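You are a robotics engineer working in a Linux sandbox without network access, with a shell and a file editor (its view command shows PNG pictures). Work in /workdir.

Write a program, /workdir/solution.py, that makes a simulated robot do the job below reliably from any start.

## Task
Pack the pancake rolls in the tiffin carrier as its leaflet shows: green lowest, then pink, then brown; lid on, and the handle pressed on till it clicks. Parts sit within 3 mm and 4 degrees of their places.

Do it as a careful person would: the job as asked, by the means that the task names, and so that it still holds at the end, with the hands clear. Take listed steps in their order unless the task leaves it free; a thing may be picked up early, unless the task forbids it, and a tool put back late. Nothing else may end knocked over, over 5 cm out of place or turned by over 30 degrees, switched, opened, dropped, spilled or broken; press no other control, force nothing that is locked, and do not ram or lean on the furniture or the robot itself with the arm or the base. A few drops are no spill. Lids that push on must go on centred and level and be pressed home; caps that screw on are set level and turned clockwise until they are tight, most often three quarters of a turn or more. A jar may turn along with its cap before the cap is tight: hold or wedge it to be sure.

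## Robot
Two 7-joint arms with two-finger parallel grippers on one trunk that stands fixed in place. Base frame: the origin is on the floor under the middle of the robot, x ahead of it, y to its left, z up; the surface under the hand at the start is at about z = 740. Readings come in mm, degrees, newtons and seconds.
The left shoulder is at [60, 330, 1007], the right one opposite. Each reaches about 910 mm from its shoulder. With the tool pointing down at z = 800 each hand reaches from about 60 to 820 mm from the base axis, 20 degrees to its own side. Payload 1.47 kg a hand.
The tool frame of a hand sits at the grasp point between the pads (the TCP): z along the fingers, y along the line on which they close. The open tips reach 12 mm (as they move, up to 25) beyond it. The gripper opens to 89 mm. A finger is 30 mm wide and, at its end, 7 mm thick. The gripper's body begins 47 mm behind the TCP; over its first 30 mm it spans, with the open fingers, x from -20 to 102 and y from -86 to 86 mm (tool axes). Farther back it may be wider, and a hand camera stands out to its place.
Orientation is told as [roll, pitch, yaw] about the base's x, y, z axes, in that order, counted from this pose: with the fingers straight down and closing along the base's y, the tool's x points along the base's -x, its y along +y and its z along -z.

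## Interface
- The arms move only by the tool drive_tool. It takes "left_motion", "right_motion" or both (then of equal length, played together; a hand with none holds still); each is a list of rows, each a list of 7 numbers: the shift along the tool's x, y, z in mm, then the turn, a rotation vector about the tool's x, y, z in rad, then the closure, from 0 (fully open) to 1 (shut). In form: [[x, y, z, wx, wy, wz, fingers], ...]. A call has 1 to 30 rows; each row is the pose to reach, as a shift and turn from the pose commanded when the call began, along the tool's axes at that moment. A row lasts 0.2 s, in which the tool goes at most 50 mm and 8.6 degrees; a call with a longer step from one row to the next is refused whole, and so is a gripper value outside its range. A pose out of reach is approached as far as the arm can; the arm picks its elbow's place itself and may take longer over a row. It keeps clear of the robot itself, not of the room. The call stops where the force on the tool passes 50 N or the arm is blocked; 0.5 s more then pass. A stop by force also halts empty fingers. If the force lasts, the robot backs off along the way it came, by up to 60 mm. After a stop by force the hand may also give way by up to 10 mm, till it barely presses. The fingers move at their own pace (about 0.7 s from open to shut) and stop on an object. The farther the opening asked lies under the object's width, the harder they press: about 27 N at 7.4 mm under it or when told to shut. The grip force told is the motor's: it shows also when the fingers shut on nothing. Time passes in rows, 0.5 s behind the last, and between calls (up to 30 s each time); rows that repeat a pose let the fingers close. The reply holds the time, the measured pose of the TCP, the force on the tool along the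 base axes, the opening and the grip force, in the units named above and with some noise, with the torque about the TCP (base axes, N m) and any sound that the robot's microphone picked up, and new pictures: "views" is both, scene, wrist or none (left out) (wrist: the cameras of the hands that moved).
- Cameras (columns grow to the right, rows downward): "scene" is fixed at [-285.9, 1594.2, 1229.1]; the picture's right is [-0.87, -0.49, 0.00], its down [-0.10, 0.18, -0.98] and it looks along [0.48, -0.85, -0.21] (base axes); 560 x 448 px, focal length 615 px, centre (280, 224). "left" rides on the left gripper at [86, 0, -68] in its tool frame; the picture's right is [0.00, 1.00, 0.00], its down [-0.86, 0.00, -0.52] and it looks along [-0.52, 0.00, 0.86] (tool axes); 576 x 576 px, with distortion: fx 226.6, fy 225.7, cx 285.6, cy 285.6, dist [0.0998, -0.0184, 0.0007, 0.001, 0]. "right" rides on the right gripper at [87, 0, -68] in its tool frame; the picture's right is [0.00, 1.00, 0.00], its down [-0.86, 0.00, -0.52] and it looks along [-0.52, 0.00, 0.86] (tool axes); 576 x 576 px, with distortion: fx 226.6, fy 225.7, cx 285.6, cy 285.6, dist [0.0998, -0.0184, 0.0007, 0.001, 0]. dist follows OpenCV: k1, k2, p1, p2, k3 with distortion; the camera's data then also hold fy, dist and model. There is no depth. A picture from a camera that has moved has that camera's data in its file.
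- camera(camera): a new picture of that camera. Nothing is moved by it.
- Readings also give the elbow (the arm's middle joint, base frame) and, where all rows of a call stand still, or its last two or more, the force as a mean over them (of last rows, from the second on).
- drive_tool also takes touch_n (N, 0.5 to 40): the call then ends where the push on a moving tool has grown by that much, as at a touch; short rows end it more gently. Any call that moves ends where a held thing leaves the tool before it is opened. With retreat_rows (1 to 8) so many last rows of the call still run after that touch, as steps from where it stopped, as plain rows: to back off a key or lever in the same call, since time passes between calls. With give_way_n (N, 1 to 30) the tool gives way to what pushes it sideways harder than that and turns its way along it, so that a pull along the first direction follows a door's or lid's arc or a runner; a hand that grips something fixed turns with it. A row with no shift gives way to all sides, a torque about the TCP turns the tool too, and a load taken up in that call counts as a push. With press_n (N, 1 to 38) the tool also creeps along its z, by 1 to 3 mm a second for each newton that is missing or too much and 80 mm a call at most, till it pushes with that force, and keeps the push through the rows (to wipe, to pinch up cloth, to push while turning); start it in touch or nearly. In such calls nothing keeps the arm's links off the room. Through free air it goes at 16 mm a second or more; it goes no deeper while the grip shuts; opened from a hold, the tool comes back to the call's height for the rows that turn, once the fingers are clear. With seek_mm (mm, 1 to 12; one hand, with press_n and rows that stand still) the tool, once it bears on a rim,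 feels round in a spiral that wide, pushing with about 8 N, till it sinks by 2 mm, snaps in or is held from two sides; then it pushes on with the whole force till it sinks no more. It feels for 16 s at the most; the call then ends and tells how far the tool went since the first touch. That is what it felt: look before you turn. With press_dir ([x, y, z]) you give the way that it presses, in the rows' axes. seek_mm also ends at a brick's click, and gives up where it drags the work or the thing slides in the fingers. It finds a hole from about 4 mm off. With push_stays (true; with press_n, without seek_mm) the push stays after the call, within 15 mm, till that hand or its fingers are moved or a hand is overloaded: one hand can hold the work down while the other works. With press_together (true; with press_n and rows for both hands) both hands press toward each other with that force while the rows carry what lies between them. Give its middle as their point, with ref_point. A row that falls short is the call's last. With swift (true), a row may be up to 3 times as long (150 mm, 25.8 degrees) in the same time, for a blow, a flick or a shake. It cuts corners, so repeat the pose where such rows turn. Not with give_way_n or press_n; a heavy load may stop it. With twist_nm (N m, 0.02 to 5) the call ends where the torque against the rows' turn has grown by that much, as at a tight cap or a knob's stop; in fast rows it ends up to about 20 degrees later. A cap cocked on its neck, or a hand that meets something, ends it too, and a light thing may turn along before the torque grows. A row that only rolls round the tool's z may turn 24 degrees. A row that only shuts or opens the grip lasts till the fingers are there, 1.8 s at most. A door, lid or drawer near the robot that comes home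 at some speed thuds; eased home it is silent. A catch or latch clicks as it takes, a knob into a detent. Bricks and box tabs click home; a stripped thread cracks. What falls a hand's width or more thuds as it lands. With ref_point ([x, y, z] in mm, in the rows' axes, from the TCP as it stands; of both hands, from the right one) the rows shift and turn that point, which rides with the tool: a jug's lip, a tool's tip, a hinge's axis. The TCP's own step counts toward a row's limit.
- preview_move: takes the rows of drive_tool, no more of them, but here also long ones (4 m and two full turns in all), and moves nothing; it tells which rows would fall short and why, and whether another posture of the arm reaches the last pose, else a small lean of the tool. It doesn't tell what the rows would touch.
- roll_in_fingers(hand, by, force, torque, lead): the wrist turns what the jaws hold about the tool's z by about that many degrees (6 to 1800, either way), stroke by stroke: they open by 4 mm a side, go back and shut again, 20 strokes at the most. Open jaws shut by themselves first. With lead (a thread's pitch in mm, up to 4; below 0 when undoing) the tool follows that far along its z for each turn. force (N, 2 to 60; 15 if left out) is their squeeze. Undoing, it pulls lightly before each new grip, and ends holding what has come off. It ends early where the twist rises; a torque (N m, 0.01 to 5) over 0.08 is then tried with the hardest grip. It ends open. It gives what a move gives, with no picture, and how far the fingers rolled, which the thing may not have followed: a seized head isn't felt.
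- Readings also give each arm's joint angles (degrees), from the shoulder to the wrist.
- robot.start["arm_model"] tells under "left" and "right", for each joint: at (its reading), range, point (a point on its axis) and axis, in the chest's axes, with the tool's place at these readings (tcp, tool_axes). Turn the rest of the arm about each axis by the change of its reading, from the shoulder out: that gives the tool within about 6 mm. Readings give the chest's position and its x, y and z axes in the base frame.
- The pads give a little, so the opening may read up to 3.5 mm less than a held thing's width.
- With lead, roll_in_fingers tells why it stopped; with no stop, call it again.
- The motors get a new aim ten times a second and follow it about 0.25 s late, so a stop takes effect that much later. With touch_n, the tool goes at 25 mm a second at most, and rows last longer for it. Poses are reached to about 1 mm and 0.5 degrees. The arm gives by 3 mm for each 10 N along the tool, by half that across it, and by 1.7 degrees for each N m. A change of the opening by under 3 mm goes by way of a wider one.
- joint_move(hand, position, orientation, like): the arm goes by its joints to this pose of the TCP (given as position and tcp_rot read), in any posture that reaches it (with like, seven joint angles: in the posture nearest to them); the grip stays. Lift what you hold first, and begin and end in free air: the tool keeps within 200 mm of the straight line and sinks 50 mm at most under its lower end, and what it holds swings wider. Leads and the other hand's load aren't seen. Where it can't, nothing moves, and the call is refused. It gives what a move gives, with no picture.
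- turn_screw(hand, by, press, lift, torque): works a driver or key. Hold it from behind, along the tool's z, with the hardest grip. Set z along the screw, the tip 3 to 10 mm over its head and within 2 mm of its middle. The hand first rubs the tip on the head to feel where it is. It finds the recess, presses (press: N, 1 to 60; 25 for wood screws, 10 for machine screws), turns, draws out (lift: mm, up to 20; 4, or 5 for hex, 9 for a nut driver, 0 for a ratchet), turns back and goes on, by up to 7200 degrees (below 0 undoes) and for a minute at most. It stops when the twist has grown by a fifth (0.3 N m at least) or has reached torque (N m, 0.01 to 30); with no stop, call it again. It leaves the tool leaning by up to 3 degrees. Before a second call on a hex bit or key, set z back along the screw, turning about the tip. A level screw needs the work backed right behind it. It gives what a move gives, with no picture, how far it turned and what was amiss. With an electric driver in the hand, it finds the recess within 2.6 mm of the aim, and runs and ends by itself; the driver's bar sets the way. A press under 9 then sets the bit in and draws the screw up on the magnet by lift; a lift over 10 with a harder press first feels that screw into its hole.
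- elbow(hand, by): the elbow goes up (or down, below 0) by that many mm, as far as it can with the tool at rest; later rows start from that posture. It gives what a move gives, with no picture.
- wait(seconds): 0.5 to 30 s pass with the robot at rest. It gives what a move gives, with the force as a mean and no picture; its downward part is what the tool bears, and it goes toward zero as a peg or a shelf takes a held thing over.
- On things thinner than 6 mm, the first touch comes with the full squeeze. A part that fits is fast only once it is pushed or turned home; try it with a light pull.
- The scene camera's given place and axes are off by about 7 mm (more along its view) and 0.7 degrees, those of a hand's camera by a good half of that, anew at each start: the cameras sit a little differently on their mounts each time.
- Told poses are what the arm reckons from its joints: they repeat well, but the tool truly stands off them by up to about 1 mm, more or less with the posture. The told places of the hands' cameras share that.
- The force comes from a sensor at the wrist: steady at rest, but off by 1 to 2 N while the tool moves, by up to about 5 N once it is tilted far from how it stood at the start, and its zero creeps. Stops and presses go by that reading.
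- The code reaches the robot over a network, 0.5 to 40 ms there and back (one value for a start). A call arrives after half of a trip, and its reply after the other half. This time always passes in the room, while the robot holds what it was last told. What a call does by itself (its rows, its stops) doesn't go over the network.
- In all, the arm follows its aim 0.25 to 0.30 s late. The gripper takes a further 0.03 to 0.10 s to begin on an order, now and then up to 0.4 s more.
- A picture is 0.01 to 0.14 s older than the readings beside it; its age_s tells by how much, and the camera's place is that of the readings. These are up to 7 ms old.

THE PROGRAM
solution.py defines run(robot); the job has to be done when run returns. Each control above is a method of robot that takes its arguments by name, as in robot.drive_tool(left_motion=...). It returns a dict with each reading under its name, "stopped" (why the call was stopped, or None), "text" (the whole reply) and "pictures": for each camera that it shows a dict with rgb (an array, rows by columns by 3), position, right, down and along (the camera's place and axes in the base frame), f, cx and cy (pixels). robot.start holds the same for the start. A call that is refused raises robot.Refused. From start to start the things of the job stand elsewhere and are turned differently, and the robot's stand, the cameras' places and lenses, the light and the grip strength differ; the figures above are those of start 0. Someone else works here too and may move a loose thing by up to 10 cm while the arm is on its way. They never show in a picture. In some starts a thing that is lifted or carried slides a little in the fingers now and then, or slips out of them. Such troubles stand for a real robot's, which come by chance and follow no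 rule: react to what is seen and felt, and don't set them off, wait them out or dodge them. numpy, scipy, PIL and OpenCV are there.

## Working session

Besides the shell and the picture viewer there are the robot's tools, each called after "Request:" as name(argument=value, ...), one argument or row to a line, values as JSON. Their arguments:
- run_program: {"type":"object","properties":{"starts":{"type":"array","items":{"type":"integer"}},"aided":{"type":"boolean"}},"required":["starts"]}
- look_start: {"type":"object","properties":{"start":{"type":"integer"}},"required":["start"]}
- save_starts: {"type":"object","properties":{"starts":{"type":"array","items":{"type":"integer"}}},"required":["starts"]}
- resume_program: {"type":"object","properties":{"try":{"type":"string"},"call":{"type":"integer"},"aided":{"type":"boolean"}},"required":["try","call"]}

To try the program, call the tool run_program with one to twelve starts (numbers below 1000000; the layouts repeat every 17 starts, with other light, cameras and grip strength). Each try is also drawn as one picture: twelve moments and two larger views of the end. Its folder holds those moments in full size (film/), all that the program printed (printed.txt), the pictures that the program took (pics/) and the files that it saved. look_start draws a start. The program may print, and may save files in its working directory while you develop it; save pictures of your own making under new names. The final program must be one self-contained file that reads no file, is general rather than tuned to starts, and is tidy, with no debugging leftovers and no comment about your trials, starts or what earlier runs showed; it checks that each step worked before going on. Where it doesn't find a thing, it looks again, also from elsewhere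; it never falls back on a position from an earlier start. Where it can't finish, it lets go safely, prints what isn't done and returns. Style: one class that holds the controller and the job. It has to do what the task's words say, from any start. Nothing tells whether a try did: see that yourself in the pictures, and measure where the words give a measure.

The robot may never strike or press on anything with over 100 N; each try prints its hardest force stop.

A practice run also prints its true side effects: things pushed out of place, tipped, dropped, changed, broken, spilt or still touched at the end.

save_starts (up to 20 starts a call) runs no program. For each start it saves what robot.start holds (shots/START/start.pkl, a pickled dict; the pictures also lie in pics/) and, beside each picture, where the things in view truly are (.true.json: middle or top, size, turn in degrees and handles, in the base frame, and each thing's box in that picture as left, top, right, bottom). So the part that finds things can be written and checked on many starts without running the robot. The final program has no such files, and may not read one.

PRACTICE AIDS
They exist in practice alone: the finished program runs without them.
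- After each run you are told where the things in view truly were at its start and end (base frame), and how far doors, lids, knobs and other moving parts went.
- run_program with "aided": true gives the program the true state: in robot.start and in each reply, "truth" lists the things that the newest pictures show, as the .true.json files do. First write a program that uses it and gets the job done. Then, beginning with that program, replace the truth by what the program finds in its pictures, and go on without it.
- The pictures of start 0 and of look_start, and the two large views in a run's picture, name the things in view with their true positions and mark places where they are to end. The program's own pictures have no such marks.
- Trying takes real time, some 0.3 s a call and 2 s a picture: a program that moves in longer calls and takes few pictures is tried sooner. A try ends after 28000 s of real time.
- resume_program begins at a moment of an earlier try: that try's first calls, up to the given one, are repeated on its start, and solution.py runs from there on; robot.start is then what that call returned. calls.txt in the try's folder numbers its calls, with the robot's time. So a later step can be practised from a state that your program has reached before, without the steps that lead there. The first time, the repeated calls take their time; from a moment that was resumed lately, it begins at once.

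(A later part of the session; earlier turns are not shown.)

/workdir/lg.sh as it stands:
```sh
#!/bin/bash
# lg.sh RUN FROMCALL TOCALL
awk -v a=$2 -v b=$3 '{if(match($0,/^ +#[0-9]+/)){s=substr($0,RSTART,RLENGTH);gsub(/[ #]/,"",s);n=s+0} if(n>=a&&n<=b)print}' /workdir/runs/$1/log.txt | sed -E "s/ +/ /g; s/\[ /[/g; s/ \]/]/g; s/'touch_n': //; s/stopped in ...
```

```bash
cd /workdir; cat lf.sh; ./lf.sh 042_start36 72 162 190 | head -130
```

```text
#!/bin/bash
/workdir/lg.sh $1 $2 $3 ${4:-170} | grep -v elbow | sed -E 's/ J \[[^]]*\]//; s/LOOK frame \[[^]]*\] -?[0-9]+/LOOK/' | grep -v "^> \(check\|add_\|locate\|let_go\)"
 #72 t118 l 2 [490.3 177.2 987.2] [-21 18.7 -177.2] F [-0.1 -0.2 -0.8] w 88.8 0.0 
 #74 t120 l 4 [523.9 87.4 972] [-21 18.7 -177.2] F [0.1 -0.2 -0.6] w 88.8 0.0 
 #75 LOOK 
 fit frame [75] sup 0.88 [586.3 66.1 741.3] -93.0 moved 1.2 0.0 err [-0.7 0.8 1.3] yaw -0.0 tilt 0.2/0
> pick_up tin left [489.2 326.5 791.2 45 -0.1 12.2]
 #76 t125 l 9 [480.5 318.1 959.5] [0 12 -134.9] F [-0.1 -0.3 -0.6] w 23.9 0.0 
 #77 t131 l 6 {3} [480.9 317.7 850.3] [0 12.5 -135] F [0 -0.1 -0.5] w 23.9 0.0 
 #78 LOOK 
 fit tin [78] sup 0.76 [542.1 280.6 745.5] 45.2 moved 0.6 0.3 err [-0.9 0.5 2] yaw 0.2 tilt 0.2/0
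 fit tin [78] sup 0.76 [542.1 280.6 745.4] 45.2 moved 0.0 0.1 err [-0.9 0.5 1.9] yaw 0.2 tilt 0.2/0
 #79 t135 l 14 {3} [489.1 325.1 788.8] [-0.1 12 -135] F [0.1 -0.3 -0.2] w 23.9 0.0 
 #80 t137 l 5 [488.4 325.9 789.1] [-0.3 11.9 -135.1] F [-0.1 0.1 0.1] w 5.7 27.4 
 #81 t139 l 6 [489.3 325.9 839.4] [0.1 12 -134.5] F [0 -0.1 -2] w 5.7 27.6 
> thread_tin 
 #82 LOOK 
 fit tin [82] sup 0.61 [540.8 280.7 796.7] 43.6 moved 3.1 2.1 err [-0.5 -0 1.2] yaw -0.4 tilt 1.0/1
 fit tin [82] sup 0.45 [541.7 280.4 794.7] 45.3 moved 1.1 1.4 err [0.1 -0.4 -0.8] yaw 1.3 tilt 1.5/1
 #84 t144 l 14 [526 242.3 976.6] [-0.2 12.1 153.5] F [-0.1 -0.3 -1.8] w 5.7 27.1 
 #86 t146 l 4 [540.5 207.9 977.6] [-0.6 12.2 124.5] F [0.1 -0.2 -1.6] w 5.7 27.4 
 #88 t149 l 6 [558.7 165.7 979.2] [-0.8 12.1 88.7] F [0.7 -0.3 -1.4] w 5.7 27.0 
 #89 LOOK 
 fit frame [89] sup 0.79 [586.5 66.1 741.2] -93.1 moved 0.2 0.2 err [-0.4 1 1.2] yaw -0.1 tilt 0.1/0
 #90 t151 l 5 [654.5 68.2 978.8] [-0.8 11.7 88.4] F [-0.1 -0.2 -1.6] w 4.8 26.6 
 #91 LOOK ti(-0.1,1.0,952|-5,3)
 fit tin [91] sup 0.49 [586.4 64.7 931.7] -92.5 moved 3.7 3.1 err [-0 0.7 2.2] yaw 5.5 tilt 2.7/3
 fit tin [91] sup 0.36 [586.6 66.1 934.2] -92.6 moved 0.9 1.6 err [0.3 1.4 4.7] yaw 5.4 tilt 1.1/3
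 fit frame [91, 89] sup 0.83 [586.6 66.4 741.2] -93.4 moved 0.3 0.3 err [-0.2 1.6 1.2] yaw -0.4 tilt 0.2/0
 #92 t154 l 2 [655.3 66.5 980.8] [0.2 9 88] F [0.1 -0.2 -1.3] w 4.8 26.9 
 #93 t156 l 11 {4} [655 66.7 934.9] [0.4 9.2 87.4] F [0.1 -0.1 -1] w 4.8 26.5 
 #94 t158 l 17 {3} [655 66.7 933.7] [0.5 9.3 87.4] F [0.5 -0.2 -0.1] w 4.8 27.0 ['TOUCH5']
 #95 t159 l 3 [655.3 66.5 941.3] [0.1 9.3 87.6] F [0.1 -0.1 -1.6] w 4.8 26.6 
 #96 t160 l 3 {4} [655.8 65.6 934.7] [0.1 9.3 87.7] F [-0.2 -0.6 -0.7] w 4.8 26.2 
 #97 t161 l 16 {3} [656 65.4 934.1] [0.2 9.3 87.7] F [-0.4 -0.3 -0.6] w 4.8 26.6 ['TOUCH3']
 #98 t162 l 3 [655.8 65.1 942.3] [0.1 9.3 87.6] F [0 -0.3 -1.4] w 4.8 26.1 
 #99 t163 l 3 {4} [655.7 67.9 934.7] [0.3 9 87.7] F [0.1 -0.1 -0.4] w 4.8 26.5 
 #100 t165 l 16 {3} [655.1 68.7 933.1] [0.5 9.3 87.9] F [-0.8 0.2 0.1] w 4.8 27.2 ['TOUCH4']
 #101 t166 l 3 [655.8 69.2 941.8] [0.3 9.2 87.8] F [0.2 -0.3 -1.6] w 4.8 26.5 
 #102 t167 l 3 {4} [655 63.8 934.4] [0.4 9.1 87.8] F [0.5 -0.4 -0.2] w 4.8 26.6 
 #103 t168 l 16 {3} [654.7 63.5 933.7] [0.7 9.2 87.8] F [0.1 -0.2 -0.1] w 4.8 26.8 ['TOUCH4']
 #104 t169 l 3 [655.5 63 941.1] [0.5 9.2 87.8] F [0.1 -0.2 -1.6] w 4.8 26.4 
 #105 t170 l 3 {4} [655 70.4 935.1] [0 9 87.7] F [0.1 -0.2 -1.1] w 4.8 26.6 
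 #106 t172 l 17 {3} [655.1 70.3 934.2] [0.1 9 87.7] F [-0.6 -0.4 -0.9] w 4.8 26.4 ['TOUCH4']
 #107 t173 l 3 [655.2 70.3 941.9] [0 8.9 87.7] F [0.3 -0.2 -1.4] w 4.8 26.3 
 #108 t175 l 5 {8} [655.4 66.7 980.8] [0.1 9.2 87.7] F [-0.2 0 -1.9] w 4.8 26.9 
!! thread_tin RuntimeError('the tin did not go down the posts')
> thread_tin 
 #109 LOOK ti(1.0,0.1,956|-6,1)
 fit tin [109] sup 0.51 [586.2 66.1 934.9] -93.7 moved 0.5 0.4 err [-0.8 0.2 1.4] yaw 5.3 tilt 0.2/1
 fit tin [109] sup 0.51 [586.2 66.1 934.9] -93.0 moved 0.5 0.4 err [-0.8 0.1 1.4] yaw 6.0 tilt 0.2/1
 #111 t180 l 10 [625.4 23.3 981.6] [0.1 8.8 162.4] F [0.1 -0.2 -1.3] w 4.8 26.4 
 #113 t183 l 8 [600.1 -12 981.4] [0.1 9 -137.6] F [0.2 -0.2 -1.8] w 4.8 26.5 
 #115 t185 l 2 [595.8 -20.2 981.8] [-0.1 9.2 -122.4] F [0.1 0.5 -1.8] w 4.8 26.4 
 #117 t188 l 5 [582.8 -37.6 981.9] [0.2 8.9 -92.7] F [0.2 -0.4 -1.9] w 4.8 26.5 
 #118 LOOK 
 fit frame [118] sup 0.86 [586 66.5 741.8] -93.0 moved 0.9 0.4 err [-0.9 1.4 1.8] yaw -0.0 tilt 0.1/0
 #120 t191 l 5 [516.6 65.7 981.6] [0.3 9.2 -92.3] F [0.1 -0.3 -1.7] w 4.8 27.1 
 #121 LOOK ti(1.9,1.1,956|-6,1)
 fit tin [121] sup 0.60 [584.1 67.6 936.5] 86.7 moved 2.3 0.8 err [-1.7 0.4 3] yaw 5.7 tilt 0.7/1
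 fit tin [121] sup 0.60 [584.4 67 937] 88.0 moved 2.0 2.0 err [-1.2 -0.4 3.4] yaw 7.0 tilt 1.5/1
 fit frame [121, 118] sup 0.80 [585.9 66.3 742.2] -93.0 moved 0.4 0.3 err [-0.9 0.9 2.2] yaw -0.0 tilt 0.3/0
 #122 t193 l 2 [517.1 66.9 979.8] [1.2 8.1 -93.1] F [0.1 -0.4 -1.7] w 4.8 26.4 
 #123 t195 l 11 {4} [517.6 67.2 933.4] [1.4 8.3 -93.1] F [0 -0.4 -0.2] w 4.8 26.6 
 #124 t197 l 17 {3} [517.8 66.8 932.5] [1.6 8.3 -93] F [-0.5 -0.2 -0.4] w 4.8 26.9 ['TOUCH4']
 #125 t198 l 3 [517.4 67.4 939.9] [1.1 7.9 -93.1] F [0 -0.1 -1.9] w 4.8 26.8 
 #126 t199 l 3 {4} [517.6 68.7 933.1] [1.8 8.1 -93.2] F [0.1 -0.6 -0.9] w 4.8 26.1 
 #127 t200 l 16 {3} [517.9 68.9 932.7] [1.8 8 -93.2] F [0 0.3 -0.4] w 4.8 27.1 ['TOUCH3']
 #128 t201 l 3 [517.1 68.7 939.6] [1.4 8 -93.3] F [0.3 -0.1 -1.8] w 4.8 26.8 
 #129 t202 l 3 {4} [517.8 65.9 933.4] [1.5 8 -93.2] F [-0.2 -0.1 -0.9] w 4.8 26.6 
 #130 t204 l 17 {3} [518.4 65.7 932.5] [1.8 8 -93.2] F [-0.2 0.2 -0.4] w 4.8 26.5 ['TOUCH4']
 #131 t205 l 3 [517.7 65.9 939.9] [1.2 8 -93.3] F [0.1 -0.3 -1.9] w 4.8 26.3 
 #132 t206 l 3 {4} [517.7 69.8 933.5] [1.4 8 -93.3] F [0.2 -0.5 -0.8] w 4.8 26.5 
 #133 t207 l 17 {3} [517.9 70 932.9] [1.6 8 -93.2] F [0.1 0 -0.7] w 4.8 26.7 ['TOUCH3']
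 #134 t208 l 3 [517.2 70.2 940.1] [1.5 8 -93.2] F [0 -0.2 -1.9] w 4.8 26.1 
 #135 t210 l 3 {4} [517.5 64.6 933.2] [1.5 8.1 -93.2] F [0.5 0 -0.5] w 4.8 26.8 
 #136 t211 l 17 {3} [517.4 64.4 932.7] [1.6 8.1 -93.2] F [0 -0.2 -0.8] w 4.8 26.2 ['TOUCH4']
 #137 t212 l 3 [517.8 64 940] [1.4 8.1 -93.2] F [-0.1 -0.1 -1.7] w 4.8 26.7 
 #138 t214 l 5 {8} [516.8 67.6 980.3] [1.3 8.1 -93.3] F [0.2 -0.2 -2] w 4.8 26.4 
!! thread_tin RuntimeError('the tin did not go down the posts')
> thread_tin 
 #139 LOOK ti(1.9,1.1,956|-7,1)
 fit tin [139] sup 0.60 [585.1 67.5 936.6] 85.6 moved 0.9 1.6 err [-1.2 0.5 3.1] yaw 5.6 tilt 0.8/1
 fit tin [139] sup 0.59 [585.8 67.1 936.7] 87.1 moved 0.6 0.4 err [-0.2 -0.1 3.2] yaw 7.1 tilt 0.5/1
 #140 t216 l 5 [612.6 10.5 989.8] [0 -0.1 -92.2] F [0.3 0 -1.8] w 4.8 27.0 
 #141 LOOK 
 fit frame [141] sup 0.89 [586.1 66.5 742.2] -92.9 moved 0.2 0.2 err [-1 1.4 2.2] yaw 0.1 tilt 0.1/0
 #143 t219 l 5 [518.9 64.2 980.2] [0.5 7.7 -92] F [0 -0.4 -1.8] w 4.8 26.4 
 #144 LOOK ti(0.1,-1.0,955|-6,0)
 fit tin [144] sup 0.59 [586.6 65.5 935] 86.9 moved 0.5 0.2 err [-1.4 0.6 2.5] yaw 5.9 tilt 0.3/0
 fit tin [144] sup 0.60 [586.6 65.5 935.1] 87.0 moved 0.4 0.2 err [-1.4 0.6 2.6] yaw 6.0 tilt 0.3/0
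 fit frame [144, 141] sup 0.83 [586 66.2 742.1] -93.1 moved 0.3 0.4 err [-0.9 0.8 2.1] yaw -0.1 tilt 0.3/0
 #145 t221 l 2 [518.1 65.5 981.4] [0.7 8 -91.9] F [0.3 -0.5 -1.8] w 4.8 26.4 
 #146 t224 l 11 {4} [518.4 64.9 934.2] [0.9 8 -91.9] F [0.4 -0.6 -0.3] w 4.8 26.4 
 #147 t225 l 16 {3} [519.1 64.7 932.6] [0.8 8.2 -91.8] F [0.5 0.2 0.1] w 4.8 26.8 ['TOUCH4']
 #148 t227 l 3 [518.4 64.5 940.3] [0.7 7.9 -92] F [0.1 -0.2 -1.7] w 4.8 26.7 
 #149 t228 l 3 {4} [518.7 66.3 933.8] [0.8 7.9 -91.9] F [0.8 -0.4 -1.1] w 4.8 26.4 
 #150 t229 l 16 {3} [518.6 65.8 932.8] [1 8 -92.1] F [0.2 -0.5 -0.9] w 4.8 27.0 ['TOUCH4']
 #151 t230 l 3 [518.3 66.2 940.7] [0.7 8 -92.1] F [0.2 -0.2 -1.9] w 4.8 26.6 
 #152 t231 l 3 {4} [518.3 64.1 934] [0.7 8 -92.1] F [0.4 -0.2 -1.6] w 4.8 26.8 
 #153 t233 l 16 {3} [518.3 63.7 932.3] [1 8.1 -91.9] F [0.1 -0.1 -1.1] w 4.8 26.5 ['TOUCH4']
 #154 t234 l 3 [518.1 63.6 939.9] [0.5 7.8 -92.4] F [0 -0.1 -1.9] w 4.8 26.8 
 #155 t235 l 3 {4} [518.3 67.2 934.4] [1.2 7.6 -91.9] F [0.5 -0.6 -1] w 4.8 26.6 
 #156 t236 l 17 {3} [518 67.3 932.9] [1.2 7.7 -91.9] F [-0.2 -0.2 -1] w 4.8 26.6 ['TOUCH4']
 #157 t238 l 3 [518.4 68.4 940.6] [0.9 7.8 -91.9] F [0.3 -0.4 -1.9] w 4.8 27.1 
 #158 t239 l 3 {4} [518.1 61.6 934.2] [0.9 7.9 -91.9] F [0 -0.2 -1.7] w 4.8 26.9 
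 #159 t240 l 16 {3} [518.3 62 931.8] [1 7.9 -91.8] F [0.4 -0.1 -0.6] w 4.8 26.9 ['TOUCH5']
 #160 t241 l 3 [517.7 61.8 939.3] [0.7 7.9 -92] F [0.1 -0.4 -1.9] w 4.8 26.9 
 #161 t244 l 6 {8} [518.5 65 981] [0.7 7.8 -92] F [0.1 -0.2 -1.8] w 4.8 26.7 
!! thread_tin RuntimeError('the tin did not go down the posts')
> thread_tin 
 #162 LOOK ti(2.1,-1.9,956|-5,1)
 fit tin [162] sup 0.58 [586.4 67.3 936] 86.9 moved 0.9 1.4 err [-1.6 0.7 2.5] yaw 5.9 tilt 1.4/1
 fit tin [162] sup 0.58 [586.4 67.3 936.1] 88.4 moved 0.9 2.0 err [-1.7 0.7 2.5] yaw 7.4 tilt 1.3/1
```

```bash
cd /workdir; ./lf.sh 042_start50 272 345 190 | grep -v "l 3 " | head -90
```

```text
 #272 t512 l 2 [724.6 104.4 968.2] [0.2 20 107.9] F [-0.2 0.3 0] w 21.6 0.1 
 #273 LOOK gr(-40.0,-0.7,761|-1,0) gr(2.0,0.0,761|-1,0) gr(44.0,-1.2,761|0,0) ti(1.0,0.0,767|-1,0)
 fit tin [273] sup 0.82 [742.7 49.8 745.3] -1.8 moved 0.4 0.0 err [-0.3 -1.2 0.8] yaw 0.2 tilt 0.0/0
 fit frame [273] sup 0.84 [743.2 50.1 740.6] -1.5 moved 0.0 0.0 err [-0.8 -0.9 0.6] yaw -0.5 tilt 0.0/0
> pick_up tin left [504.8 484.9 788.6 50.6 -0.2 20.2]
 #274 t516 l 15 [519.4 425.9 960.4] [-0.2 20.3 -143.9] F [0.1 -0.1 -0.4] w 24.3 0.0 
 #277 t524 l 6 {3} [492.3 467.8 844.9] [0 20.2 -129.3] F [0 0.3 0] w 24.3 0.1 
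 #278 LOOK gr(-40.0,-0.7,761|-1,0) gr(2.0,0.0,761|-1,0) gr(44.0,-1.2,761|0,0) ti(1.0,0.0,767|-1,0)
 fit tin [278] sup 0.77 [563.7 447.7 744.3] 50.9 moved 0.4 0.4 err [-0.3 -1.3 0.8] yaw -0.1 tilt 0.2/0
 fit tin [278] sup 0.78 [563.7 447.7 744.2] 50.9 moved 0.0 0.1 err [-0.3 -1.3 0.7] yaw -0.1 tilt 0.1/0
 #279 t528 l 15 {3} [503.4 485.7 788.4] [-0.3 19.8 -129.3] F [0.3 0.3 0.1] w 24.3 0.1 
 #280 t530 l 5 [503.4 485.6 788.3] [-0.4 19.7 -129.4] F [0.1 0.1 0.2] w 5.7 27.5 
 #281 t532 l 6 [504.8 485.4 838.2] [-0.1 20 -128.9] F [0.2 0.3 -1.5] w 5.7 27.4 
> thread_tin 
 #282 LOOK gr(-40.0,-0.7,761|-1,0) gr(2.0,0.0,761|-1,0) gr(44.0,-1.2,761|0,0) ti(1.0,0.0,767|-1,0)
 fit tin [282] sup 0.73 [562 445.9 794.3] 49.8 moved 3.4 1.7 err [-0.4 -0.9 -0.2] yaw 1.8 tilt 1.0/1
 #283 t536 l 19 [623.3 21 981.1] [-1 20.3 179.5] F [0 0.2 -1.4] w 5.7 27.6 
 #284 LOOK gr(-40.0,-0.7,761|-1,0) gr(2.0,0.0,761|-1,0) gr(44.0,-1.2,761|0,0) ti(1.0,0.0,767|-1,0)
 fit tin [284] sup 0.77 [742.2 49.7 745.4] -1.8 moved 0.5 0.1 err [-0.8 -1.3 0.9] yaw 0.2 tilt 0.0/0
 fit frame [284] sup 0.65 [742.7 49.9 740.7] -1.5 moved 0.0 0.1 err [-1.3 -1.1 0.7] yaw -0.5 tilt 0.0/0
 #285 t539 l 6 [738.1 118.8 979.7] [-1.3 19.6 179.4] F [0 0.1 -1.4] w 5.7 27.3 
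 #286 LOOK gr(-40.0,-0.7,761|-1,0) gr(2.0,0.0,761|-1,0) gr(44.0,-1.2,761|0,0) ti(1.0,0.0,767|-1,0) ti(0.0,0.0,957|-3,1)
 fit tin [286] sup 0.69 [743.2 50 934.8] -0.8 moved 0.7 0.7 err [-0.8 -1.2 0.3] yaw 3.2 tilt 0.3/1
 fit tin [286] sup 0.68 [743.2 49.9 934.7] -0.8 moved 0.7 0.7 err [-0.7 -1.2 0.2] yaw 3.2 tilt 0.3/1
 fit tin [286, 284] sup 0.74 [742.3 49.7 745.3] -1.7 moved 0.1 0.1 err [-0.7 -1.3 0.8] yaw 0.3 tilt 0.0/0
 fit frame [286, 284] sup 0.77 [742.9 49.9 740.6] -1.6 moved 0.1 0.1 err [-1.1 -1 0.6] yaw -0.6 tilt 0.0/0
 #287 t541 l 2 [737.9 118.4 979.2] [-1 19.8 178.9] F [0.3 0.4 -1.3] w 5.7 27.5 
 #288 t544 l 11 {4} [739.6 119.2 932.3] [-1 19.3 178.4] F [0.4 0.7 -1.6] w 5.7 27.8 
 #289 t546 l 16 {3} [738.7 119.6 925.2] [-0.9 19.5 179] F [0.5 1.2 -0.9] w 5.9 27.1 ['TOUCH8']
 #291 t548 l 2 {4} [740.8 118.8 932.2] [-1 19.5 178.7] F [0.5 0.6 -1.8] w 5.7 26.8 
 #292 t550 l 16 {3} [740 119.3 925.2] [-0.8 19.6 179.1] F [-0.1 0.5 -1.2] w 5.7 27.4 ['TOUCH8']
 #294 t552 l 2 {4} [737.7 118.7 931.8] [-1 19.6 178.4] F [0.2 0.5 -1.7] w 5.7 27.3 
 #295 t554 l 16 {3} [736.8 119.2 925.3] [-0.9 19.6 178.8] F [0 1.1 -0.8] w 5.9 27.1 ['TOUCH8']
 #298 t558 l 16 {3} [741.4 118.8 930.5] [-0.8 19.1 179] F [0.2 0.6 -0.6] w 5.9 27.4 ['TOUCH4']
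 #301 t562 l 16 {3} [735.8 118.9 929.5] [-0.4 20.1 179.1] F [0.3 0.2 -0.5] w 5.9 27.4 ['TOUCH6']
 #303 t566 l 6 {8} [738.4 119.1 979.6] [-1 19.4 178.8] F [0.4 0.4 -1.5] w 5.7 28.1 
!! thread_tin RuntimeError('the tin did not go down the posts')
> thread_tin 
 #304 LOOK gr(-40.0,-1.4,761|0,0) gr(2.0,0.1,761|0,0) gr(44.0,-0.5,761|1,0) ti(1.0,0.0,767|0,0) ti(1.0,0.0,957|-2,0)
 fit tin [304] sup 0.69 [743 49.7 934.9] -1.4 moved 0.6 0.4 err [-0 -1.2 0.4] yaw 2.6 tilt 0.2/0
 fit tin [304] sup 0.69 [743 49.6 934.8] -1.3 moved 0.7 0.4 err [-0 -1.3 0.3] yaw 2.7 tilt 0.3/0
 #306 t569 l 6 [623.3 22.9 980.5] [-1 19.4 178.8] F [0.1 0.5 -1.8] w 5.7 27.3 
 #307 LOOK gr(-40.0,-1.4,761|0,0) gr(2.0,0.1,761|0,0) gr(44.0,-0.5,761|1,0) ti(1.0,0.0,767|0,0)
 fit tin [307] sup 0.79 [742.2 49.6 745.3] -1.8 moved 0.2 0.1 err [-0.8 -1.5 0.8] yaw 0.2 tilt 0.0/0
 fit frame [307] sup 0.69 [742.9 49.9 740.6] -1.7 moved 0.1 0.1 err [-1.1 -1.1 0.6] yaw 0.3 tilt 0.0/0
 #308 t572 l 6 [738.9 119.7 980.1] [-1.3 19.2 178.3] F [0 0.8 -1.7] w 5.7 27.2 
 #309 LOOK gr(-40.0,-1.4,761|0,0) gr(2.0,0.1,761|0,0) gr(44.0,-0.5,761|1,0) ti(1.0,0.0,767|0,0) ti(1.0,-1.0,957|-3,1)
 fit tin [309] sup 0.68 [742.9 50.5 934.8] -2.0 moved 0.3 0.2 err [-0 -1.6 0.3] yaw 3.0 tilt 0.2/1
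 fit tin [309] sup 0.68 [742.9 50.5 934.7] -1.8 moved 0.3 0.1 err [-0 -1.6 0.2] yaw 3.2 tilt 0.3/1
 fit tin [309, 307] sup 0.77 [742.3 49.6 745.1] -1.7 moved 0.2 0.1 err [-0.7 -1.4 0.6] yaw 0.3 tilt 0.0/0
 fit frame [309, 307] sup 0.79 [743.2 50 740.4] -1.7 moved 0.2 0.1 err [-0.8 -1 0.4] yaw 0.3 tilt 0.0/0
 #310 t574 l 2 [739.5 118.4 979] [-1.3 19.2 178.3] F [0.3 0.7 -1.7] w 5.7 27.4 
 #311 t577 l 11 {4} [738.4 119.8 932.3] [-1 19.4 178.4] F [0.1 0.6 -1.6] w 5.7 27.5 
 #312 t579 l 16 {3} [738.7 119.3 925.1] [-0.7 19.3 179] F [0 0.6 -1.4] w 5.7 27.3 ['TOUCH8']
 #314 t581 l 2 {4} [740 119.3 932.7] [-0.9 19.3 178.4] F [0.2 0.5 -2] w 5.7 27.6 
 #315 t583 l 16 {3} [740.3 119.4 924.6] [-1.1 19.2 179.2] F [0.1 0.7 -1.2] w 5.9 27.7 ['TOUCH9']
 #317 t585 l 2 {4} [737.7 119.3 932.9] [-1 19.4 178.7] F [0.3 0.7 -1.9] w 5.7 27.7 
 #318 t588 l 16 {3} [737.3 119.4 924.7] [-0.7 19.3 179] F [0.2 0.9 -1.2] w 5.7 27.2 ['TOUCH9']
 #320 t590 l 2 {4} [742 118.5 932.1] [-1.2 19.2 178.5] F [-1.4 0.5 -2.3] w 5.7 27.6 
 #321 t592 l 16 {3} [741.4 119.1 926.8] [-1.2 19.2 178.7] F [-0.1 0.7 -1.8] w 5.7 27.9 ['TOUCH7']
 #324 t596 l 16 {3} [736.2 118.7 929.5] [-0.8 19.9 178.7] F [-0.1 0.8 -0.6] w 5.7 27.4 ['TOUCH5']
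 #326 t599 l 6 {8} [739 119.3 979.5] [-1.2 19.3 178.5] F [0.2 0.8 -2] w 5.7 26.7 
!! thread_tin RuntimeError('the tin did not go down the posts')
> thread_tin 
 #327 LOOK gr(-40.0,-1.4,761|0,0) gr(1.0,0.0,761|-1,0) gr(43.0,-0.5,761|1,0) ti(1.0,0.0,767|0,0) ti(0.0,0.0,957|-3,1)
 fit tin [327] sup 0.69 [743.7 50 934.8] -1.7 moved 0.6 0.4 err [-0.5 -1 0.3] yaw 3.3 tilt 0.3/1
 fit tin [327] sup 0.68 [743.7 50 934.8] -1.7 moved 0.6 0.4 err [-0.4 -1 0.3] yaw 3.3 tilt 0.3/1
 #328 t602 l 6 [622.2 23.4 980.7] [-1 19 178.1] F [0.3 0.7 -1.7] w 5.7 27.3 
 #329 LOOK gr(-40.0,-1.4,761|0,0) gr(1.0,0.0,761|-1,0) gr(43.0,-0.5,761|1,0) ti(1.0,0.0,767|0,0)
 fit tin [329] sup 0.78 [742 49.8 745.2] -1.9 moved 0.3 0.2 err [-1 -1.3 0.7] yaw 0.1 tilt 0.0/0
 fit frame [329] sup 0.71 [743 50.3 740.4] -2.0 moved 0.1 0.0 err [-1 -0.7 0.4] yaw 0.0 tilt 0.0/0
 #330 t604 l 6 [739.3 120.1 979.5] [-1.4 18.9 178.5] F [0.2 0.5 -1.9] w 5.7 27.9 
 #331 LOOK gr(-40.0,-1.4,761|0,0) gr(1.0,0.0,761|-1,0) gr(43.0,-0.5,761|1,0) ti(1.0,0.0,767|0,0) ti(0.0,-1.0,957|-2,1)
 fit tin [331] sup 0.71 [743.3 50.8 934.3] -2.6 moved 0.5 1.0 err [-0.7 -1.3 -0.2] yaw 1.4 tilt 0.2/1
 fit tin [331] sup 0.68 [743.3 50.8 934.3] -1.6 moved 0.6 0.0 err [-0.7 -1.3 -0.2] yaw 2.4 tilt 0.2/1
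 fit tin [331, 329] sup 0.76 [742 49.8 745.1] -1.9 moved 0.1 0.1 err [-1 -1.2 0.6] yaw 0.1 tilt 0.0/0
 fit frame [331, 329] sup 0.77 [743.1 50.4 740.3] -1.9 moved 0.1 0.0 err [-0.9 -0.6 0.3] yaw 0.1 tilt 0.0/0
 #332 t606 l 2 [738.1 119.8 979.4] [-1 19 179.2] F [0.1 0.8 -1.9] w 5.7 27.6 
 #333 t609 l 11 {4} [738.3 119.5 932.7] [-1.2 19 179.1] F [0.2 0.8 -2] w 5.7 27.6 
 #334 t613 l 16 {3} [737.7 119.4 909.9] [-1.1 19 179.4] F [0.2 0.2 -1.1] w 5.7 27.3 
 #335 t616 l 15 {4} [738.1 119.9 843.2] [-1.1 18.9 179.4] F [-0.1 -1.7 -1.3] w 5.7 27.0 
 #336 t619 l 9 {3} [738.7 119.7 834.8] [-1 18.8 179.4] F [0.7 -0.1 0.1] w 5.7 27.5 ['TOUCH9']
 #337 t621 l 5 [738.7 119.7 834.9] [-1 18.9 179.4] F [0.2 0.6 -0.2] w 15.9 0.1 
 #338 t622 l 6 [725.6 119.4 872.7] [-1 18.9 179.4] F [0.3 0.6 -0.1] w 15.9 0.0 
 #339 t624 l 7 [683.5 52.3 968.4] [-1 18.9 179.4] F [0.5 0.7 -0.4] w 15.9 0.1 
 #340 LOOK gr(-40.0,-0.4,761|-1,0) gr(2.0,0.1,761|-1,0) gr(44.0,0.5,761|0,0) ti(1.0,1.0,767|0,0) ti(0.0,0.0,812|-1,0)
 fit tin [340] sup 0.87 [743.7 50.6 790] -3.6 moved 0.7 1.6 err [-0.3 -1.4 0.5] yaw -0.6 tilt 0.0/0
 fit frame [340] sup 0.86 [743.1 50.4 740.3] -1.8 moved 0.0 0.1 err [-0.9 -1.6 0.3] yaw 0.2 tilt 0.0/0
 misfit tin 0.44 [1.6 0.8 44.9]
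> complete pink 
```

```bash
cd /workdir; ./lf.sh 042_start50 435 520 190 | grep -v "l 3 " | head -110
```

```text
 #435 LOOK gr(-40.0,-0.4,761|-1,0) gr(2.0,0.1,761|-1,0) gr(44.0,0.5,761|0,0) ti(2.0,1.1,767|0,0) pi(-42.1,2.5,806|0,0) pi(43.0,1.5,806|-1,1) ti(1.0,1.0,812|-1,0) pi(1
 fit pink [435] sup 0.72 [742.6 52.9 855.6] -93.2 moved 1.1 0.0 err [-0.4 -0.1 0.6] yaw -0.2 tilt 0.5/2
 fit tin [435, 432] sup 0.77 [742.4 51.4 789.8] -3.3 moved 0.1 0.1 err [-0.7 0.4 0.3] yaw -0.3 tilt 0.1/0
 fit frame [435, 432] sup 0.57 [742.1 51.9 740.2] -2.6 moved 0.1 0.0 err [-1.9 -0 0.2] yaw -0.6 tilt 0.0/0
 #436 t808 r 13 {2} [736.1 47 834.5] [16.3 23.8 -86.4] F [0 0 0.1] w 24.8 1.7 
 #437 t810 r 5 [736.1 47 834.5] [16.3 23.8 -86.4] F [0.3 -0.3 0.5] w 29.7 0.1 
 #438 t812 r 6 [725.6 31 869.9] [16.3 23.8 -86.4] F [0.3 -0.1 0.4] w 29.7 0.0 
 #439 t814 r 7 [764.7 -31 972] [16.3 23.8 -86.4] F [0.1 -0.2 0.4] w 29.7 0.0 
 #440 LOOK gr(-40.0,-0.4,761|-1,0) gr(2.0,0.1,761|-1,0) gr(44.0,0.5,761|0,0) ti(2.0,1.1,767|0,0) pi(-0.0,1.0,806|0,0) pi(-42.1,2.5,806|0,0) pi(44.0,1.5,806|-1,1) ti(1
 fit tin [440] sup 0.74 [742.4 51.1 789.8] -3.3 moved 0.3 0.0 err [-0.7 0.1 0.3] yaw -0.3 tilt 0.0/0
 fit frame [440] sup 0.82 [742 51.7 740.2] -2.4 moved 0.0 0.3 err [-1.9 -0.3 0.2] yaw -0.4 tilt 0.0/0
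 fit pink [440] sup 0.85 [743.4 51 805.8] -92.4 moved 1.2 0.9 err [-0.6 -0 -0.2] yaw -0.4 tilt 0.0/0
 misfit pink 0.37 [1.1 -0.1 16]
 fit pink [440] sup 0.96 [785.6 47.8 806.1] 88.1 moved 0.1 0.1 err [-0.4 -0.2 0.1] yaw 0.1 tilt 0.0/0
 misfit pink 0.53 [43.4 -0.8 16.3]
 fit pink [440] sup 0.95 [700.1 51.5 805.6] -93.7 moved 1.1 0.0 err [0.1 -0.5 -0.4] yaw -0.7 tilt 0.0/1
 misfit pink 0.68 [-42.2 -2 15.8]
> complete tin 
 #441 t815 r 2 [765.1 -29.4 972.2] [16.3 23.8 -86.4] F [0 -0.1 0.4] w 29.7 0.1 
 #442 LOOK gr(-40.0,-0.4,761|-1,0) gr(2.0,0.1,761|-1,0) gr(44.0,0.5,761|0,0) ti(2.0,1.1,767|0,0) pi(-0.0,1.0,806|0,0) pi(-42.1,2.5,806|0,0) pi(44.0,1.5,806|-1,1) ti(1
 fit tin [442] sup 0.76 [742.4 51.5 789.7] -3.2 moved 0.4 0.1 err [-0.6 0.5 0.2] yaw -0.2 tilt 0.0/0
 fit frame [442] sup 0.81 [742.1 52 740.1] -2.3 moved 0.0 0.0 err [-1.9 0 0.1] yaw -0.3 tilt 0.0/0
> pick_up tin left [695.1 323.3 788.2 50.6 0.1 20.2]
 #443 t818 r 7 [579.5 -174.5 1004.7] [8.6 14 -129.1] F [0.3 -0.3 0.3] w 29.7 0.0 
 #445 t822 r 10 [339.7 -359.3 1047.4] [-0.1 0 180] F [-0.1 0.3 -0.2] w 29.7 0.0 
 #446 t825 l 12 [682.1 308 959.4] [0 20.2 -129.5] F [0.1 0.8 -0.2] w 24.0 0.1 
 #447 t830 l 6 {3} [681.4 307.4 845.2] [0 20.2 -129.5] F [0.1 0.5 -0.1] w 24.0 0.2 
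 #448 LOOK gr(-40.0,-0.4,761|-1,0) gr(2.0,0.1,761|-1,0) gr(44.0,0.5,761|0,0) ti(2.0,1.1,767|0,0) pi(-0.0,1.0,806|0,0) pi(-42.1,2.5,806|0,0) pi(44.0,1.5,806|-1,1) ti(1
 fit tin [448] sup 0.82 [754.7 285.9 744.3] 50.9 moved 0.4 0.3 err [-0.4 -1.1 0.8] yaw -0.1 tilt 0.3/0
 fit tin [448] sup 0.82 [754.7 285.9 744.2] 50.9 moved 0.0 0.0 err [-0.4 -1.1 0.7] yaw -0.1 tilt 0.3/0
 #449 t835 l 15 {3} [696.3 322.8 788.2] [0.4 19.9 -128.9] F [0.3 0.6 -0.2] w 24.0 0.1 
 #450 t837 l 5 [696.2 322.9 788.1] [0.2 19.9 -128.9] F [0.3 0.9 0] w 5.9 27.7 
 #451 t839 l 6 [695.3 322.9 838.6] [0.2 19.9 -128.9] F [0.4 0.7 -1.7] w 5.9 27.2 
> thread_tin 
 #452 LOOK gr(-40.0,-0.4,761|-1,0) gr(2.0,0.1,761|-1,0) gr(44.0,0.5,761|0,0) ti(2.0,1.1,767|0,0) pi(-0.0,1.0,806|0,0) pi(-42.1,2.5,806|0,0) pi(44.0,1.5,806|-1,1) ti(1
 fit tin [452] sup 0.71 [752.3 283 795.3] 49.9 moved 3.7 1.5 err [-0.1 -0.7 -0.3] yaw 1.9 tilt 1.2/1
 fit tin [452] sup 0.30 [754.4 284 795] 50.7 moved 1.8 2.3 err [2.9 0.8 -0.5] yaw 2.7 tilt 2.4/1
 #454 t842 l 14 [685.7 281.4 974.9] [0.1 20.2 -136.1] F [-0.3 -0.2 1.1] w 0.0 22.7 ['stopped in row 7 (left hand): the held thing left the tool; the commanded po
!! locate_carrier RuntimeError('the hand was stopped on its way')
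> thread_tin 
 #455 LOOK gr(-40.0,-0.4,761|-1,0) gr(2.0,0.1,761|-1,0) gr(44.0,0.5,761|0,0) ti(2.0,1.1,767|0,0) pi(-0.0,1.0,806|0,0) pi(-42.1,2.5,806|0,0) pi(44.0,1.5,806|-1,1) ti(1
 fit tin [455] sup 0.06 [738 233.1 932.5] 39.6 moved 2.2 3.4 err [37.3 -92.1 189] yaw -29.4 tilt 1.9/0
 fit tin [455] sup 0.05 [737.6 235 931.8] 42.3 moved 0.4 0.7 err [37.3 -89.5 188.3] yaw -26.7 tilt 1.4/0
> search tin 
 #456 t844 l 4 [695.7 194 984.2] [-0.1 20.2 -136.3] F [0.2 0.7 -0.1] w 0.0 22.5 
 #457 LOOK gr(-40.0,-0.4,761|-1,0) gr(2.0,0.1,761|-1,0) gr(44.0,0.5,761|0,0) ti(2.0,1.1,767|0,0) pi(-0.0,1.0,806|0,0) pi(-42.1,2.5,806|0,0) pi(44.0,1.5,806|-1,1) ti(1
 fit tin [457] sup 0.29 [730 88.2 835] -0.0 moved 6.0 0.0 err [-13 37.2 45.5] yaw 3.0 tilt 0.0/0
 fit tin [457] sup 0.22 [734.7 86.2 835] -1.6 moved 1.2 1.6 err [-8.3 35.2 45.5] yaw 1.4 tilt 0.0/0
 fit tin [457] sup 0.31 [729.9 88.2 835] -5.1 moved 0.1 0.9 err [-13.1 37.2 45.5] yaw -2.1 tilt 0.0/0
 fit tin [457] sup 0.31 [729.9 88.2 835] -5.1 moved 0.1 0.9 err [-13.1 37.2 45.5] yaw -2.1 tilt 0.0/0
 fit tin [457] sup 0.62 [700.4 323.2 744.1] 2.2 moved 2.7 2.2 err [0.4 -1.8 0.6] yaw -66.8 tilt 0.0/0
 fit tin [457] sup 0.62 [700.4 323.3 744.1] -0.5 moved 2.7 0.5 err [0.4 -1.7 0.6] yaw -69.5 tilt 0.0/0
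 fit tin [457] sup 0.75 [700.4 323.1 744.2] 68.7 moved 0.1 0.5 err [0.4 -1.9 0.7] yaw -0.3 tilt 0.1/0
 #458 t848 l 5 [629.1 284.2 967.9] [0 20.2 -136.3] F [0.3 0.5 0.1] w 0.0 22.5 
 #459 LOOK gr(-40.0,-0.4,761|-1,0) gr(2.0,0.1,761|-1,0) gr(44.0,0.5,761|0,0) ti(2.0,1.1,767|0,0) pi(-0.0,1.0,806|0,0) pi(-42.1,2.5,806|0,0) pi(44.0,1.5,806|-1,1) ti(1
 fit tin [457, 459] sup 0.80 [700.2 323.3 744] 68.7 moved 0.3 0.2 
 fit tin [457, 459] sup 0.80 [700.2 323.3 744] 68.7 moved 0.0 0.0 
!! check_load RuntimeError('the tin has left the hand')
 #460 t852 l 9 [691.6 24.5 966.3] [0 20.1 -152.2] F [0.4 0.7 0] w 0.0 22.8 
 #461 LOOK gr(-40.0,-0.4,761|-1,0) gr(2.0,0.1,761|-1,0) gr(44.0,0.5,761|0,0) ti(2.0,1.1,767|0,0) pi(-0.0,1.0,806|0,0) pi(-42.1,2.5,806|0,0) pi(44.0,1.5,806|-1,1) ti(1
 fit tin [461] sup 0.79 [742.6 50 790] -3.3 moved 1.6 0.1 err [-0.4 -1 0.5] yaw -0.3 tilt 0.0/0
 fit frame [461] sup 0.79 [742.3 50.4 740.3] -2.0 moved 0.1 0.4 err [-1.7 -1.6 0.3] yaw 0.0 tilt 0.0/0
> pick_up tin left [632.4 340.6 788.4 68.7 0 20]
 #462 t855 l 10 [624.8 321.7 961.2] [-0.1 19.9 -111.3] F [0.5 0.5 0.1] w 24.0 0.0 
 #463 t860 l 6 {3} [624.5 321.7 844.9] [-0.2 20 -111.4] F [0.3 0.3 -0.1] w 24.0 0.0 
 #464 LOOK gr(-40.0,-0.4,761|-1,0) gr(2.0,0.1,761|-1,0) gr(44.0,0.5,761|0,0) ti(2.0,1.1,767|0,0) pi(-0.0,1.0,806|0,0) pi(-42.1,2.5,806|0,0) pi(44.0,1.5,806|-1,1) ti(1
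 fit tin [464] sup 0.79 [700 323.3 744.1] 68.8 moved 0.2 0.2 err [-0 -1.7 0.6] yaw -0.2 tilt 0.1/0
 fit tin [464] sup 0.79 [700.1 323.3 744.1] 68.8 moved 0.0 0.1 err [-0 -1.7 0.6] yaw -0.2 tilt 0.2/0
 #465 t865 l 15 {3} [632.5 340.6 788.3] [-0.2 20 -111.4] F [0.3 0.5 -0.1] w 24.0 0.0 
 #466 t866 l 5 [632.4 340.7 788.2] [-0.4 19.9 -111.4] F [0 0.8 0.1] w 5.9 27.4 
 #467 t868 l 6 [632.3 340.2 838.6] [0.2 20 -110.9] F [0.3 0.3 -1.5] w 5.9 27.2 
> thread_tin 
 #468 LOOK gr(-40.0,-0.4,761|-1,0) gr(2.0,0.1,761|-1,0) gr(44.0,0.5,761|0,0) ti(2.0,1.1,767|0,0) pi(-0.0,1.0,806|0,0) pi(-42.1,2.5,806|0,0) pi(44.0,1.5,806|-1,1) ti(1
 fit tin [468] sup 0.79 [698.2 320.1 795.6] 65.9 moved 4.0 3.2 err [-0.1 -0.9 0.1] yaw -0.1 tilt 0.8/1
 #469 t872 l 16 [653.4 -10.3 979.5] [-0.6 20.3 -179] F [0.2 0.9 -1.8] w 5.7 27.3 
 #470 LOOK gr(-40.0,-0.4,761|-1,0) gr(2.0,0.1,761|-1,0) gr(44.0,0.5,761|0,0) ti(2.0,1.1,767|0,0) pi(-0.0,1.0,806|0,0) pi(-42.1,2.5,806|0,0) pi(44.0,1.5,806|-1,1) ti(1
 fit tin [470] sup 0.75 [742.3 49.7 789.9] -3.3 moved 0.4 0.1 err [-0.7 -1.3 0.4] yaw -0.3 tilt 0.0/0
 fit frame [470] sup 0.69 [742 50.1 740.2] -2.1 moved 0.0 0.1 err [-1.9 -1.8 0.2] yaw -0.1 tilt 0.0/0
 #471 t875 l 6 [736.7 118.4 977.9] [-0.7 19.8 -179.1] F [0.2 0.4 -1.6] w 5.1 27.1 
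 #472 LOOK gr(-40.0,-0.4,761|-1,0) gr(2.0,0.1,761|-1,0) gr(44.0,0.5,761|0,0) ti(2.0,1.1,767|0,0) pi(-0.0,1.0,806|0,0) pi(-42.1,2.5,806|0,0) pi(44.0,1.5,806|-1,1) ti(1
 fit tin [472] sup 0.65 [745.9 49.1 931.5] -0.1 moved 4.2 3.8 err [-0.4 -1.8 -0] yaw 3.9 tilt 3.3/4
 fit tin [472] sup 0.31 [742.7 49.7 933.5] -2.0 moved 0.8 0.5 err [-2.1 -1.5 2] yaw 2.0 tilt 0.5/4
 fit tin [472, 470] sup 0.72 [742.3 49.8 789.8] -3.3 moved 0.1 0.0 err [-0.7 -1.2 0.3] yaw -0.3 tilt 0.0/0
 fit tin [472, 470] sup 0.72 [742.3 49.8 789.8] -3.3 moved 0.1 0.0 err [-0.7 -1.2 0.3] yaw -0.3 tilt 0.0/0
 fit frame [472, 470] sup 0.61 [742.1 50.1 740.2] -2.2 moved 0.1 0.1 err [-1.8 -1.8 0.2] yaw -0.2 tilt 0.0/0
 #473 t878 l 2 [738.4 119.2 981.1] [-1 16.1 178.4] F [0.5 0.3 -1.6] w 5.1 27.1 
 #474 t880 l 11 {4} [738.2 119.1 934] [-0.8 16.2 178.4] F [0.5 0.6 -1.6] w 5.1 26.4 
 #475 t882 l 16 {3} [737.9 119.3 929.7] [-0.7 16.6 179.1] F [-0.3 0.9 -0.4] w 5.1 26.6 ['TOUCH6']
 #477 t884 l 2 {4} [740.7 118.8 934.1] [-0.8 16.5 178.9] F [0.1 0.5 -1.4] w 5.1 27.3 
 #478 t886 l 16 {3} [740 119.2 930] [-0.7 16.6 178.9] F [0.3 0.5 -1] w 5.1 27.0 ['TOUCH6']
 #481 t890 l 16 {3} [736.7 119.8 930.2] [-0.9 16.2 179] F [0.6 0.6 -0.9] w 5.1 26.3 ['TOUCH5']
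 #484 t894 l 16 {3} [740.6 118.9 929.8] [-0.8 16.7 179] F [-1.3 0.1 -0.1] w 5.1 26.5 ['TOUCH6']
 #487 t898 l 16 {3} [735.1 119 931.8] [-0.4 16.7 179.1] F [0.5 0.6 0.4] w 5.1 26.9 ['TOUCH5']
 #489 t902 l 6 {8} [738 119.7 980.7] [-0.7 16.2 178.4] F [0.1 0.6 -1.4] w 5.1 27.2 
!! thread_tin RuntimeError('the tin did not go down the posts')
> thread_tin 
 #490 LOOK gr(-40.0,-0.4,761|-1,0) gr(2.0,0.1,761|-1,0) gr(44.0,0.5,761|0,0) ti(2.0,1.1,767|0,0) pi(-0.0,1.0,806|-1,0) pi(-42.1,2.5,806|0,0) pi(44.0,1.5,806|-1,1) ti(
 fit tin [490] sup 0.65 [741.8 50.1 934.3] -1.7 moved 0.6 1.0 err [-0.3 -0.8 -0.2] yaw 4.3 tilt 0.3/0
 fit tin [490] sup 0.64 [741.8 49.8 933.8] -1.9 moved 0.7 0.8 err [-0.2 -1.1 -0.7] yaw 4.1 tilt 0.2/0
 #491 t904 l 6 [648.8 -7.8 982.1] [-0.7 16 177.9] F [0.3 0.5 -1.5] w 5.1 26.7 
 #492 LOOK gr(-40.0,-0.4,761|-1,0) gr(2.0,0.1,761|-1,0) gr(44.0,0.5,761|0,0) ti(2.0,1.1,767|0,0) pi(-0.0,1.0,806|-1,0) pi(-42.1,2.5,806|0,0) pi(44.0,1.5,806|-1,1) ti(
 fit tin [492] sup 0.76 [742.2 49.8 789.7] -3.3 moved 0.2 0.1 err [-0.8 -1.2 0.2] yaw -0.3 tilt 0.1/0
 fit frame [492] sup 0.71 [742 50.2 740.1] -2.3 moved 0.0 0.1 err [-2 -1.8 0.1] yaw -0.3 tilt 0.0/0
 #493 t906 l 6 [739.4 121 981.5] [-0.7 16 178] F [0.4 1 -1.7] w 5.1 27.1 
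 #494 LOOK gr(-40.0,-0.4,761|-1,0) gr(2.0,0.1,761|-1,0) gr(44.0,0.5,761|0,0) ti(2.0,1.1,767|0,0) pi(-0.0,1.0,806|-1,0) pi(-42.1,2.5,806|0,0) pi(44.0,1.5,806|-1,1) ti(
 fit tin [494] sup 0.66 [742.3 51.2 934.6] -2.2 moved 0.5 0.1 err [-0.7 -1.8 0.1] yaw 4.8 tilt 0.1/0
 fit tin [494] sup 0.64 [742.3 51 934.3] -2.3 moved 0.9 0.3 err [-0.7 -2 -0.2] yaw 4.7 tilt 0.2/0
 fit tin [494, 492] sup 0.72 [742.2 49.8 789.7] -3.3 moved 0.0 0.1 err [-0.8 -1.2 0.2] yaw -0.3 tilt 0.1/0
 fit frame [494, 492] sup 0.67 [742.2 50.3 740.1] -2.3 moved 0.2 0.0 err [-1.8 -1.7 0.1] yaw -0.3 tilt 0.0/0
 #495 t909 l 2 [739.1 118.7 980.4] [-0.8 16 177.9] F [0.5 0.8 -1.6] w 5.1 27.2 
```

```bash
cd /workdir; cat show.py crop.py; python show.py tin 042_start50:494 042_start36:121
```

```text
"""show.py KINDS(comma|all|none)[,true] run:n ..."""
from lab import *
ims=[]; K=sys.argv[1].split(',')
for a in sys.argv[2:]:
    run,n=a.split(':'); p,v=at(runviews(run),int(n))
    if 'true' in K: p.things=v.truth
    ims.append(draw(p,v,[t for t in p.others() if t.kind in K or 'all' in K],1.5))
mont(ims,'/tmp/a.png',2)
"""crop.py KINDS CENTREKIND run:n ... : zoomed crops round the top tin (or a kind), beliefs after the look."""
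from lab import *
ims=[]; K=sys.argv[1].split(',')
for a in sys.argv[3:]:
    run,n=a.split(':'); RV=runviews(run); n=int(n); p,v=at(RV,n); N=sorted(RV)
    if N[-1]>n:
        for th,(k,q) in zip(p.things,RV[N[N.index(n)+1]][0]['things']):
            if th is not p.load: th.pose=q
    c=max([t for t in p.others() if t.kind==sys.argv[2]],key=lambda t:t.pose[2,3])
    x,y=(project(v,apply(c.pose,[0,0,25]))*3).astype(int).clip(420,1728-420)
    ims.append(draw(p,v,[t for t in p.others() if t.kind in K],3)[y-420:y+420,x-420:x+420])
mont(ims,'/tmp/a.png',2)
```

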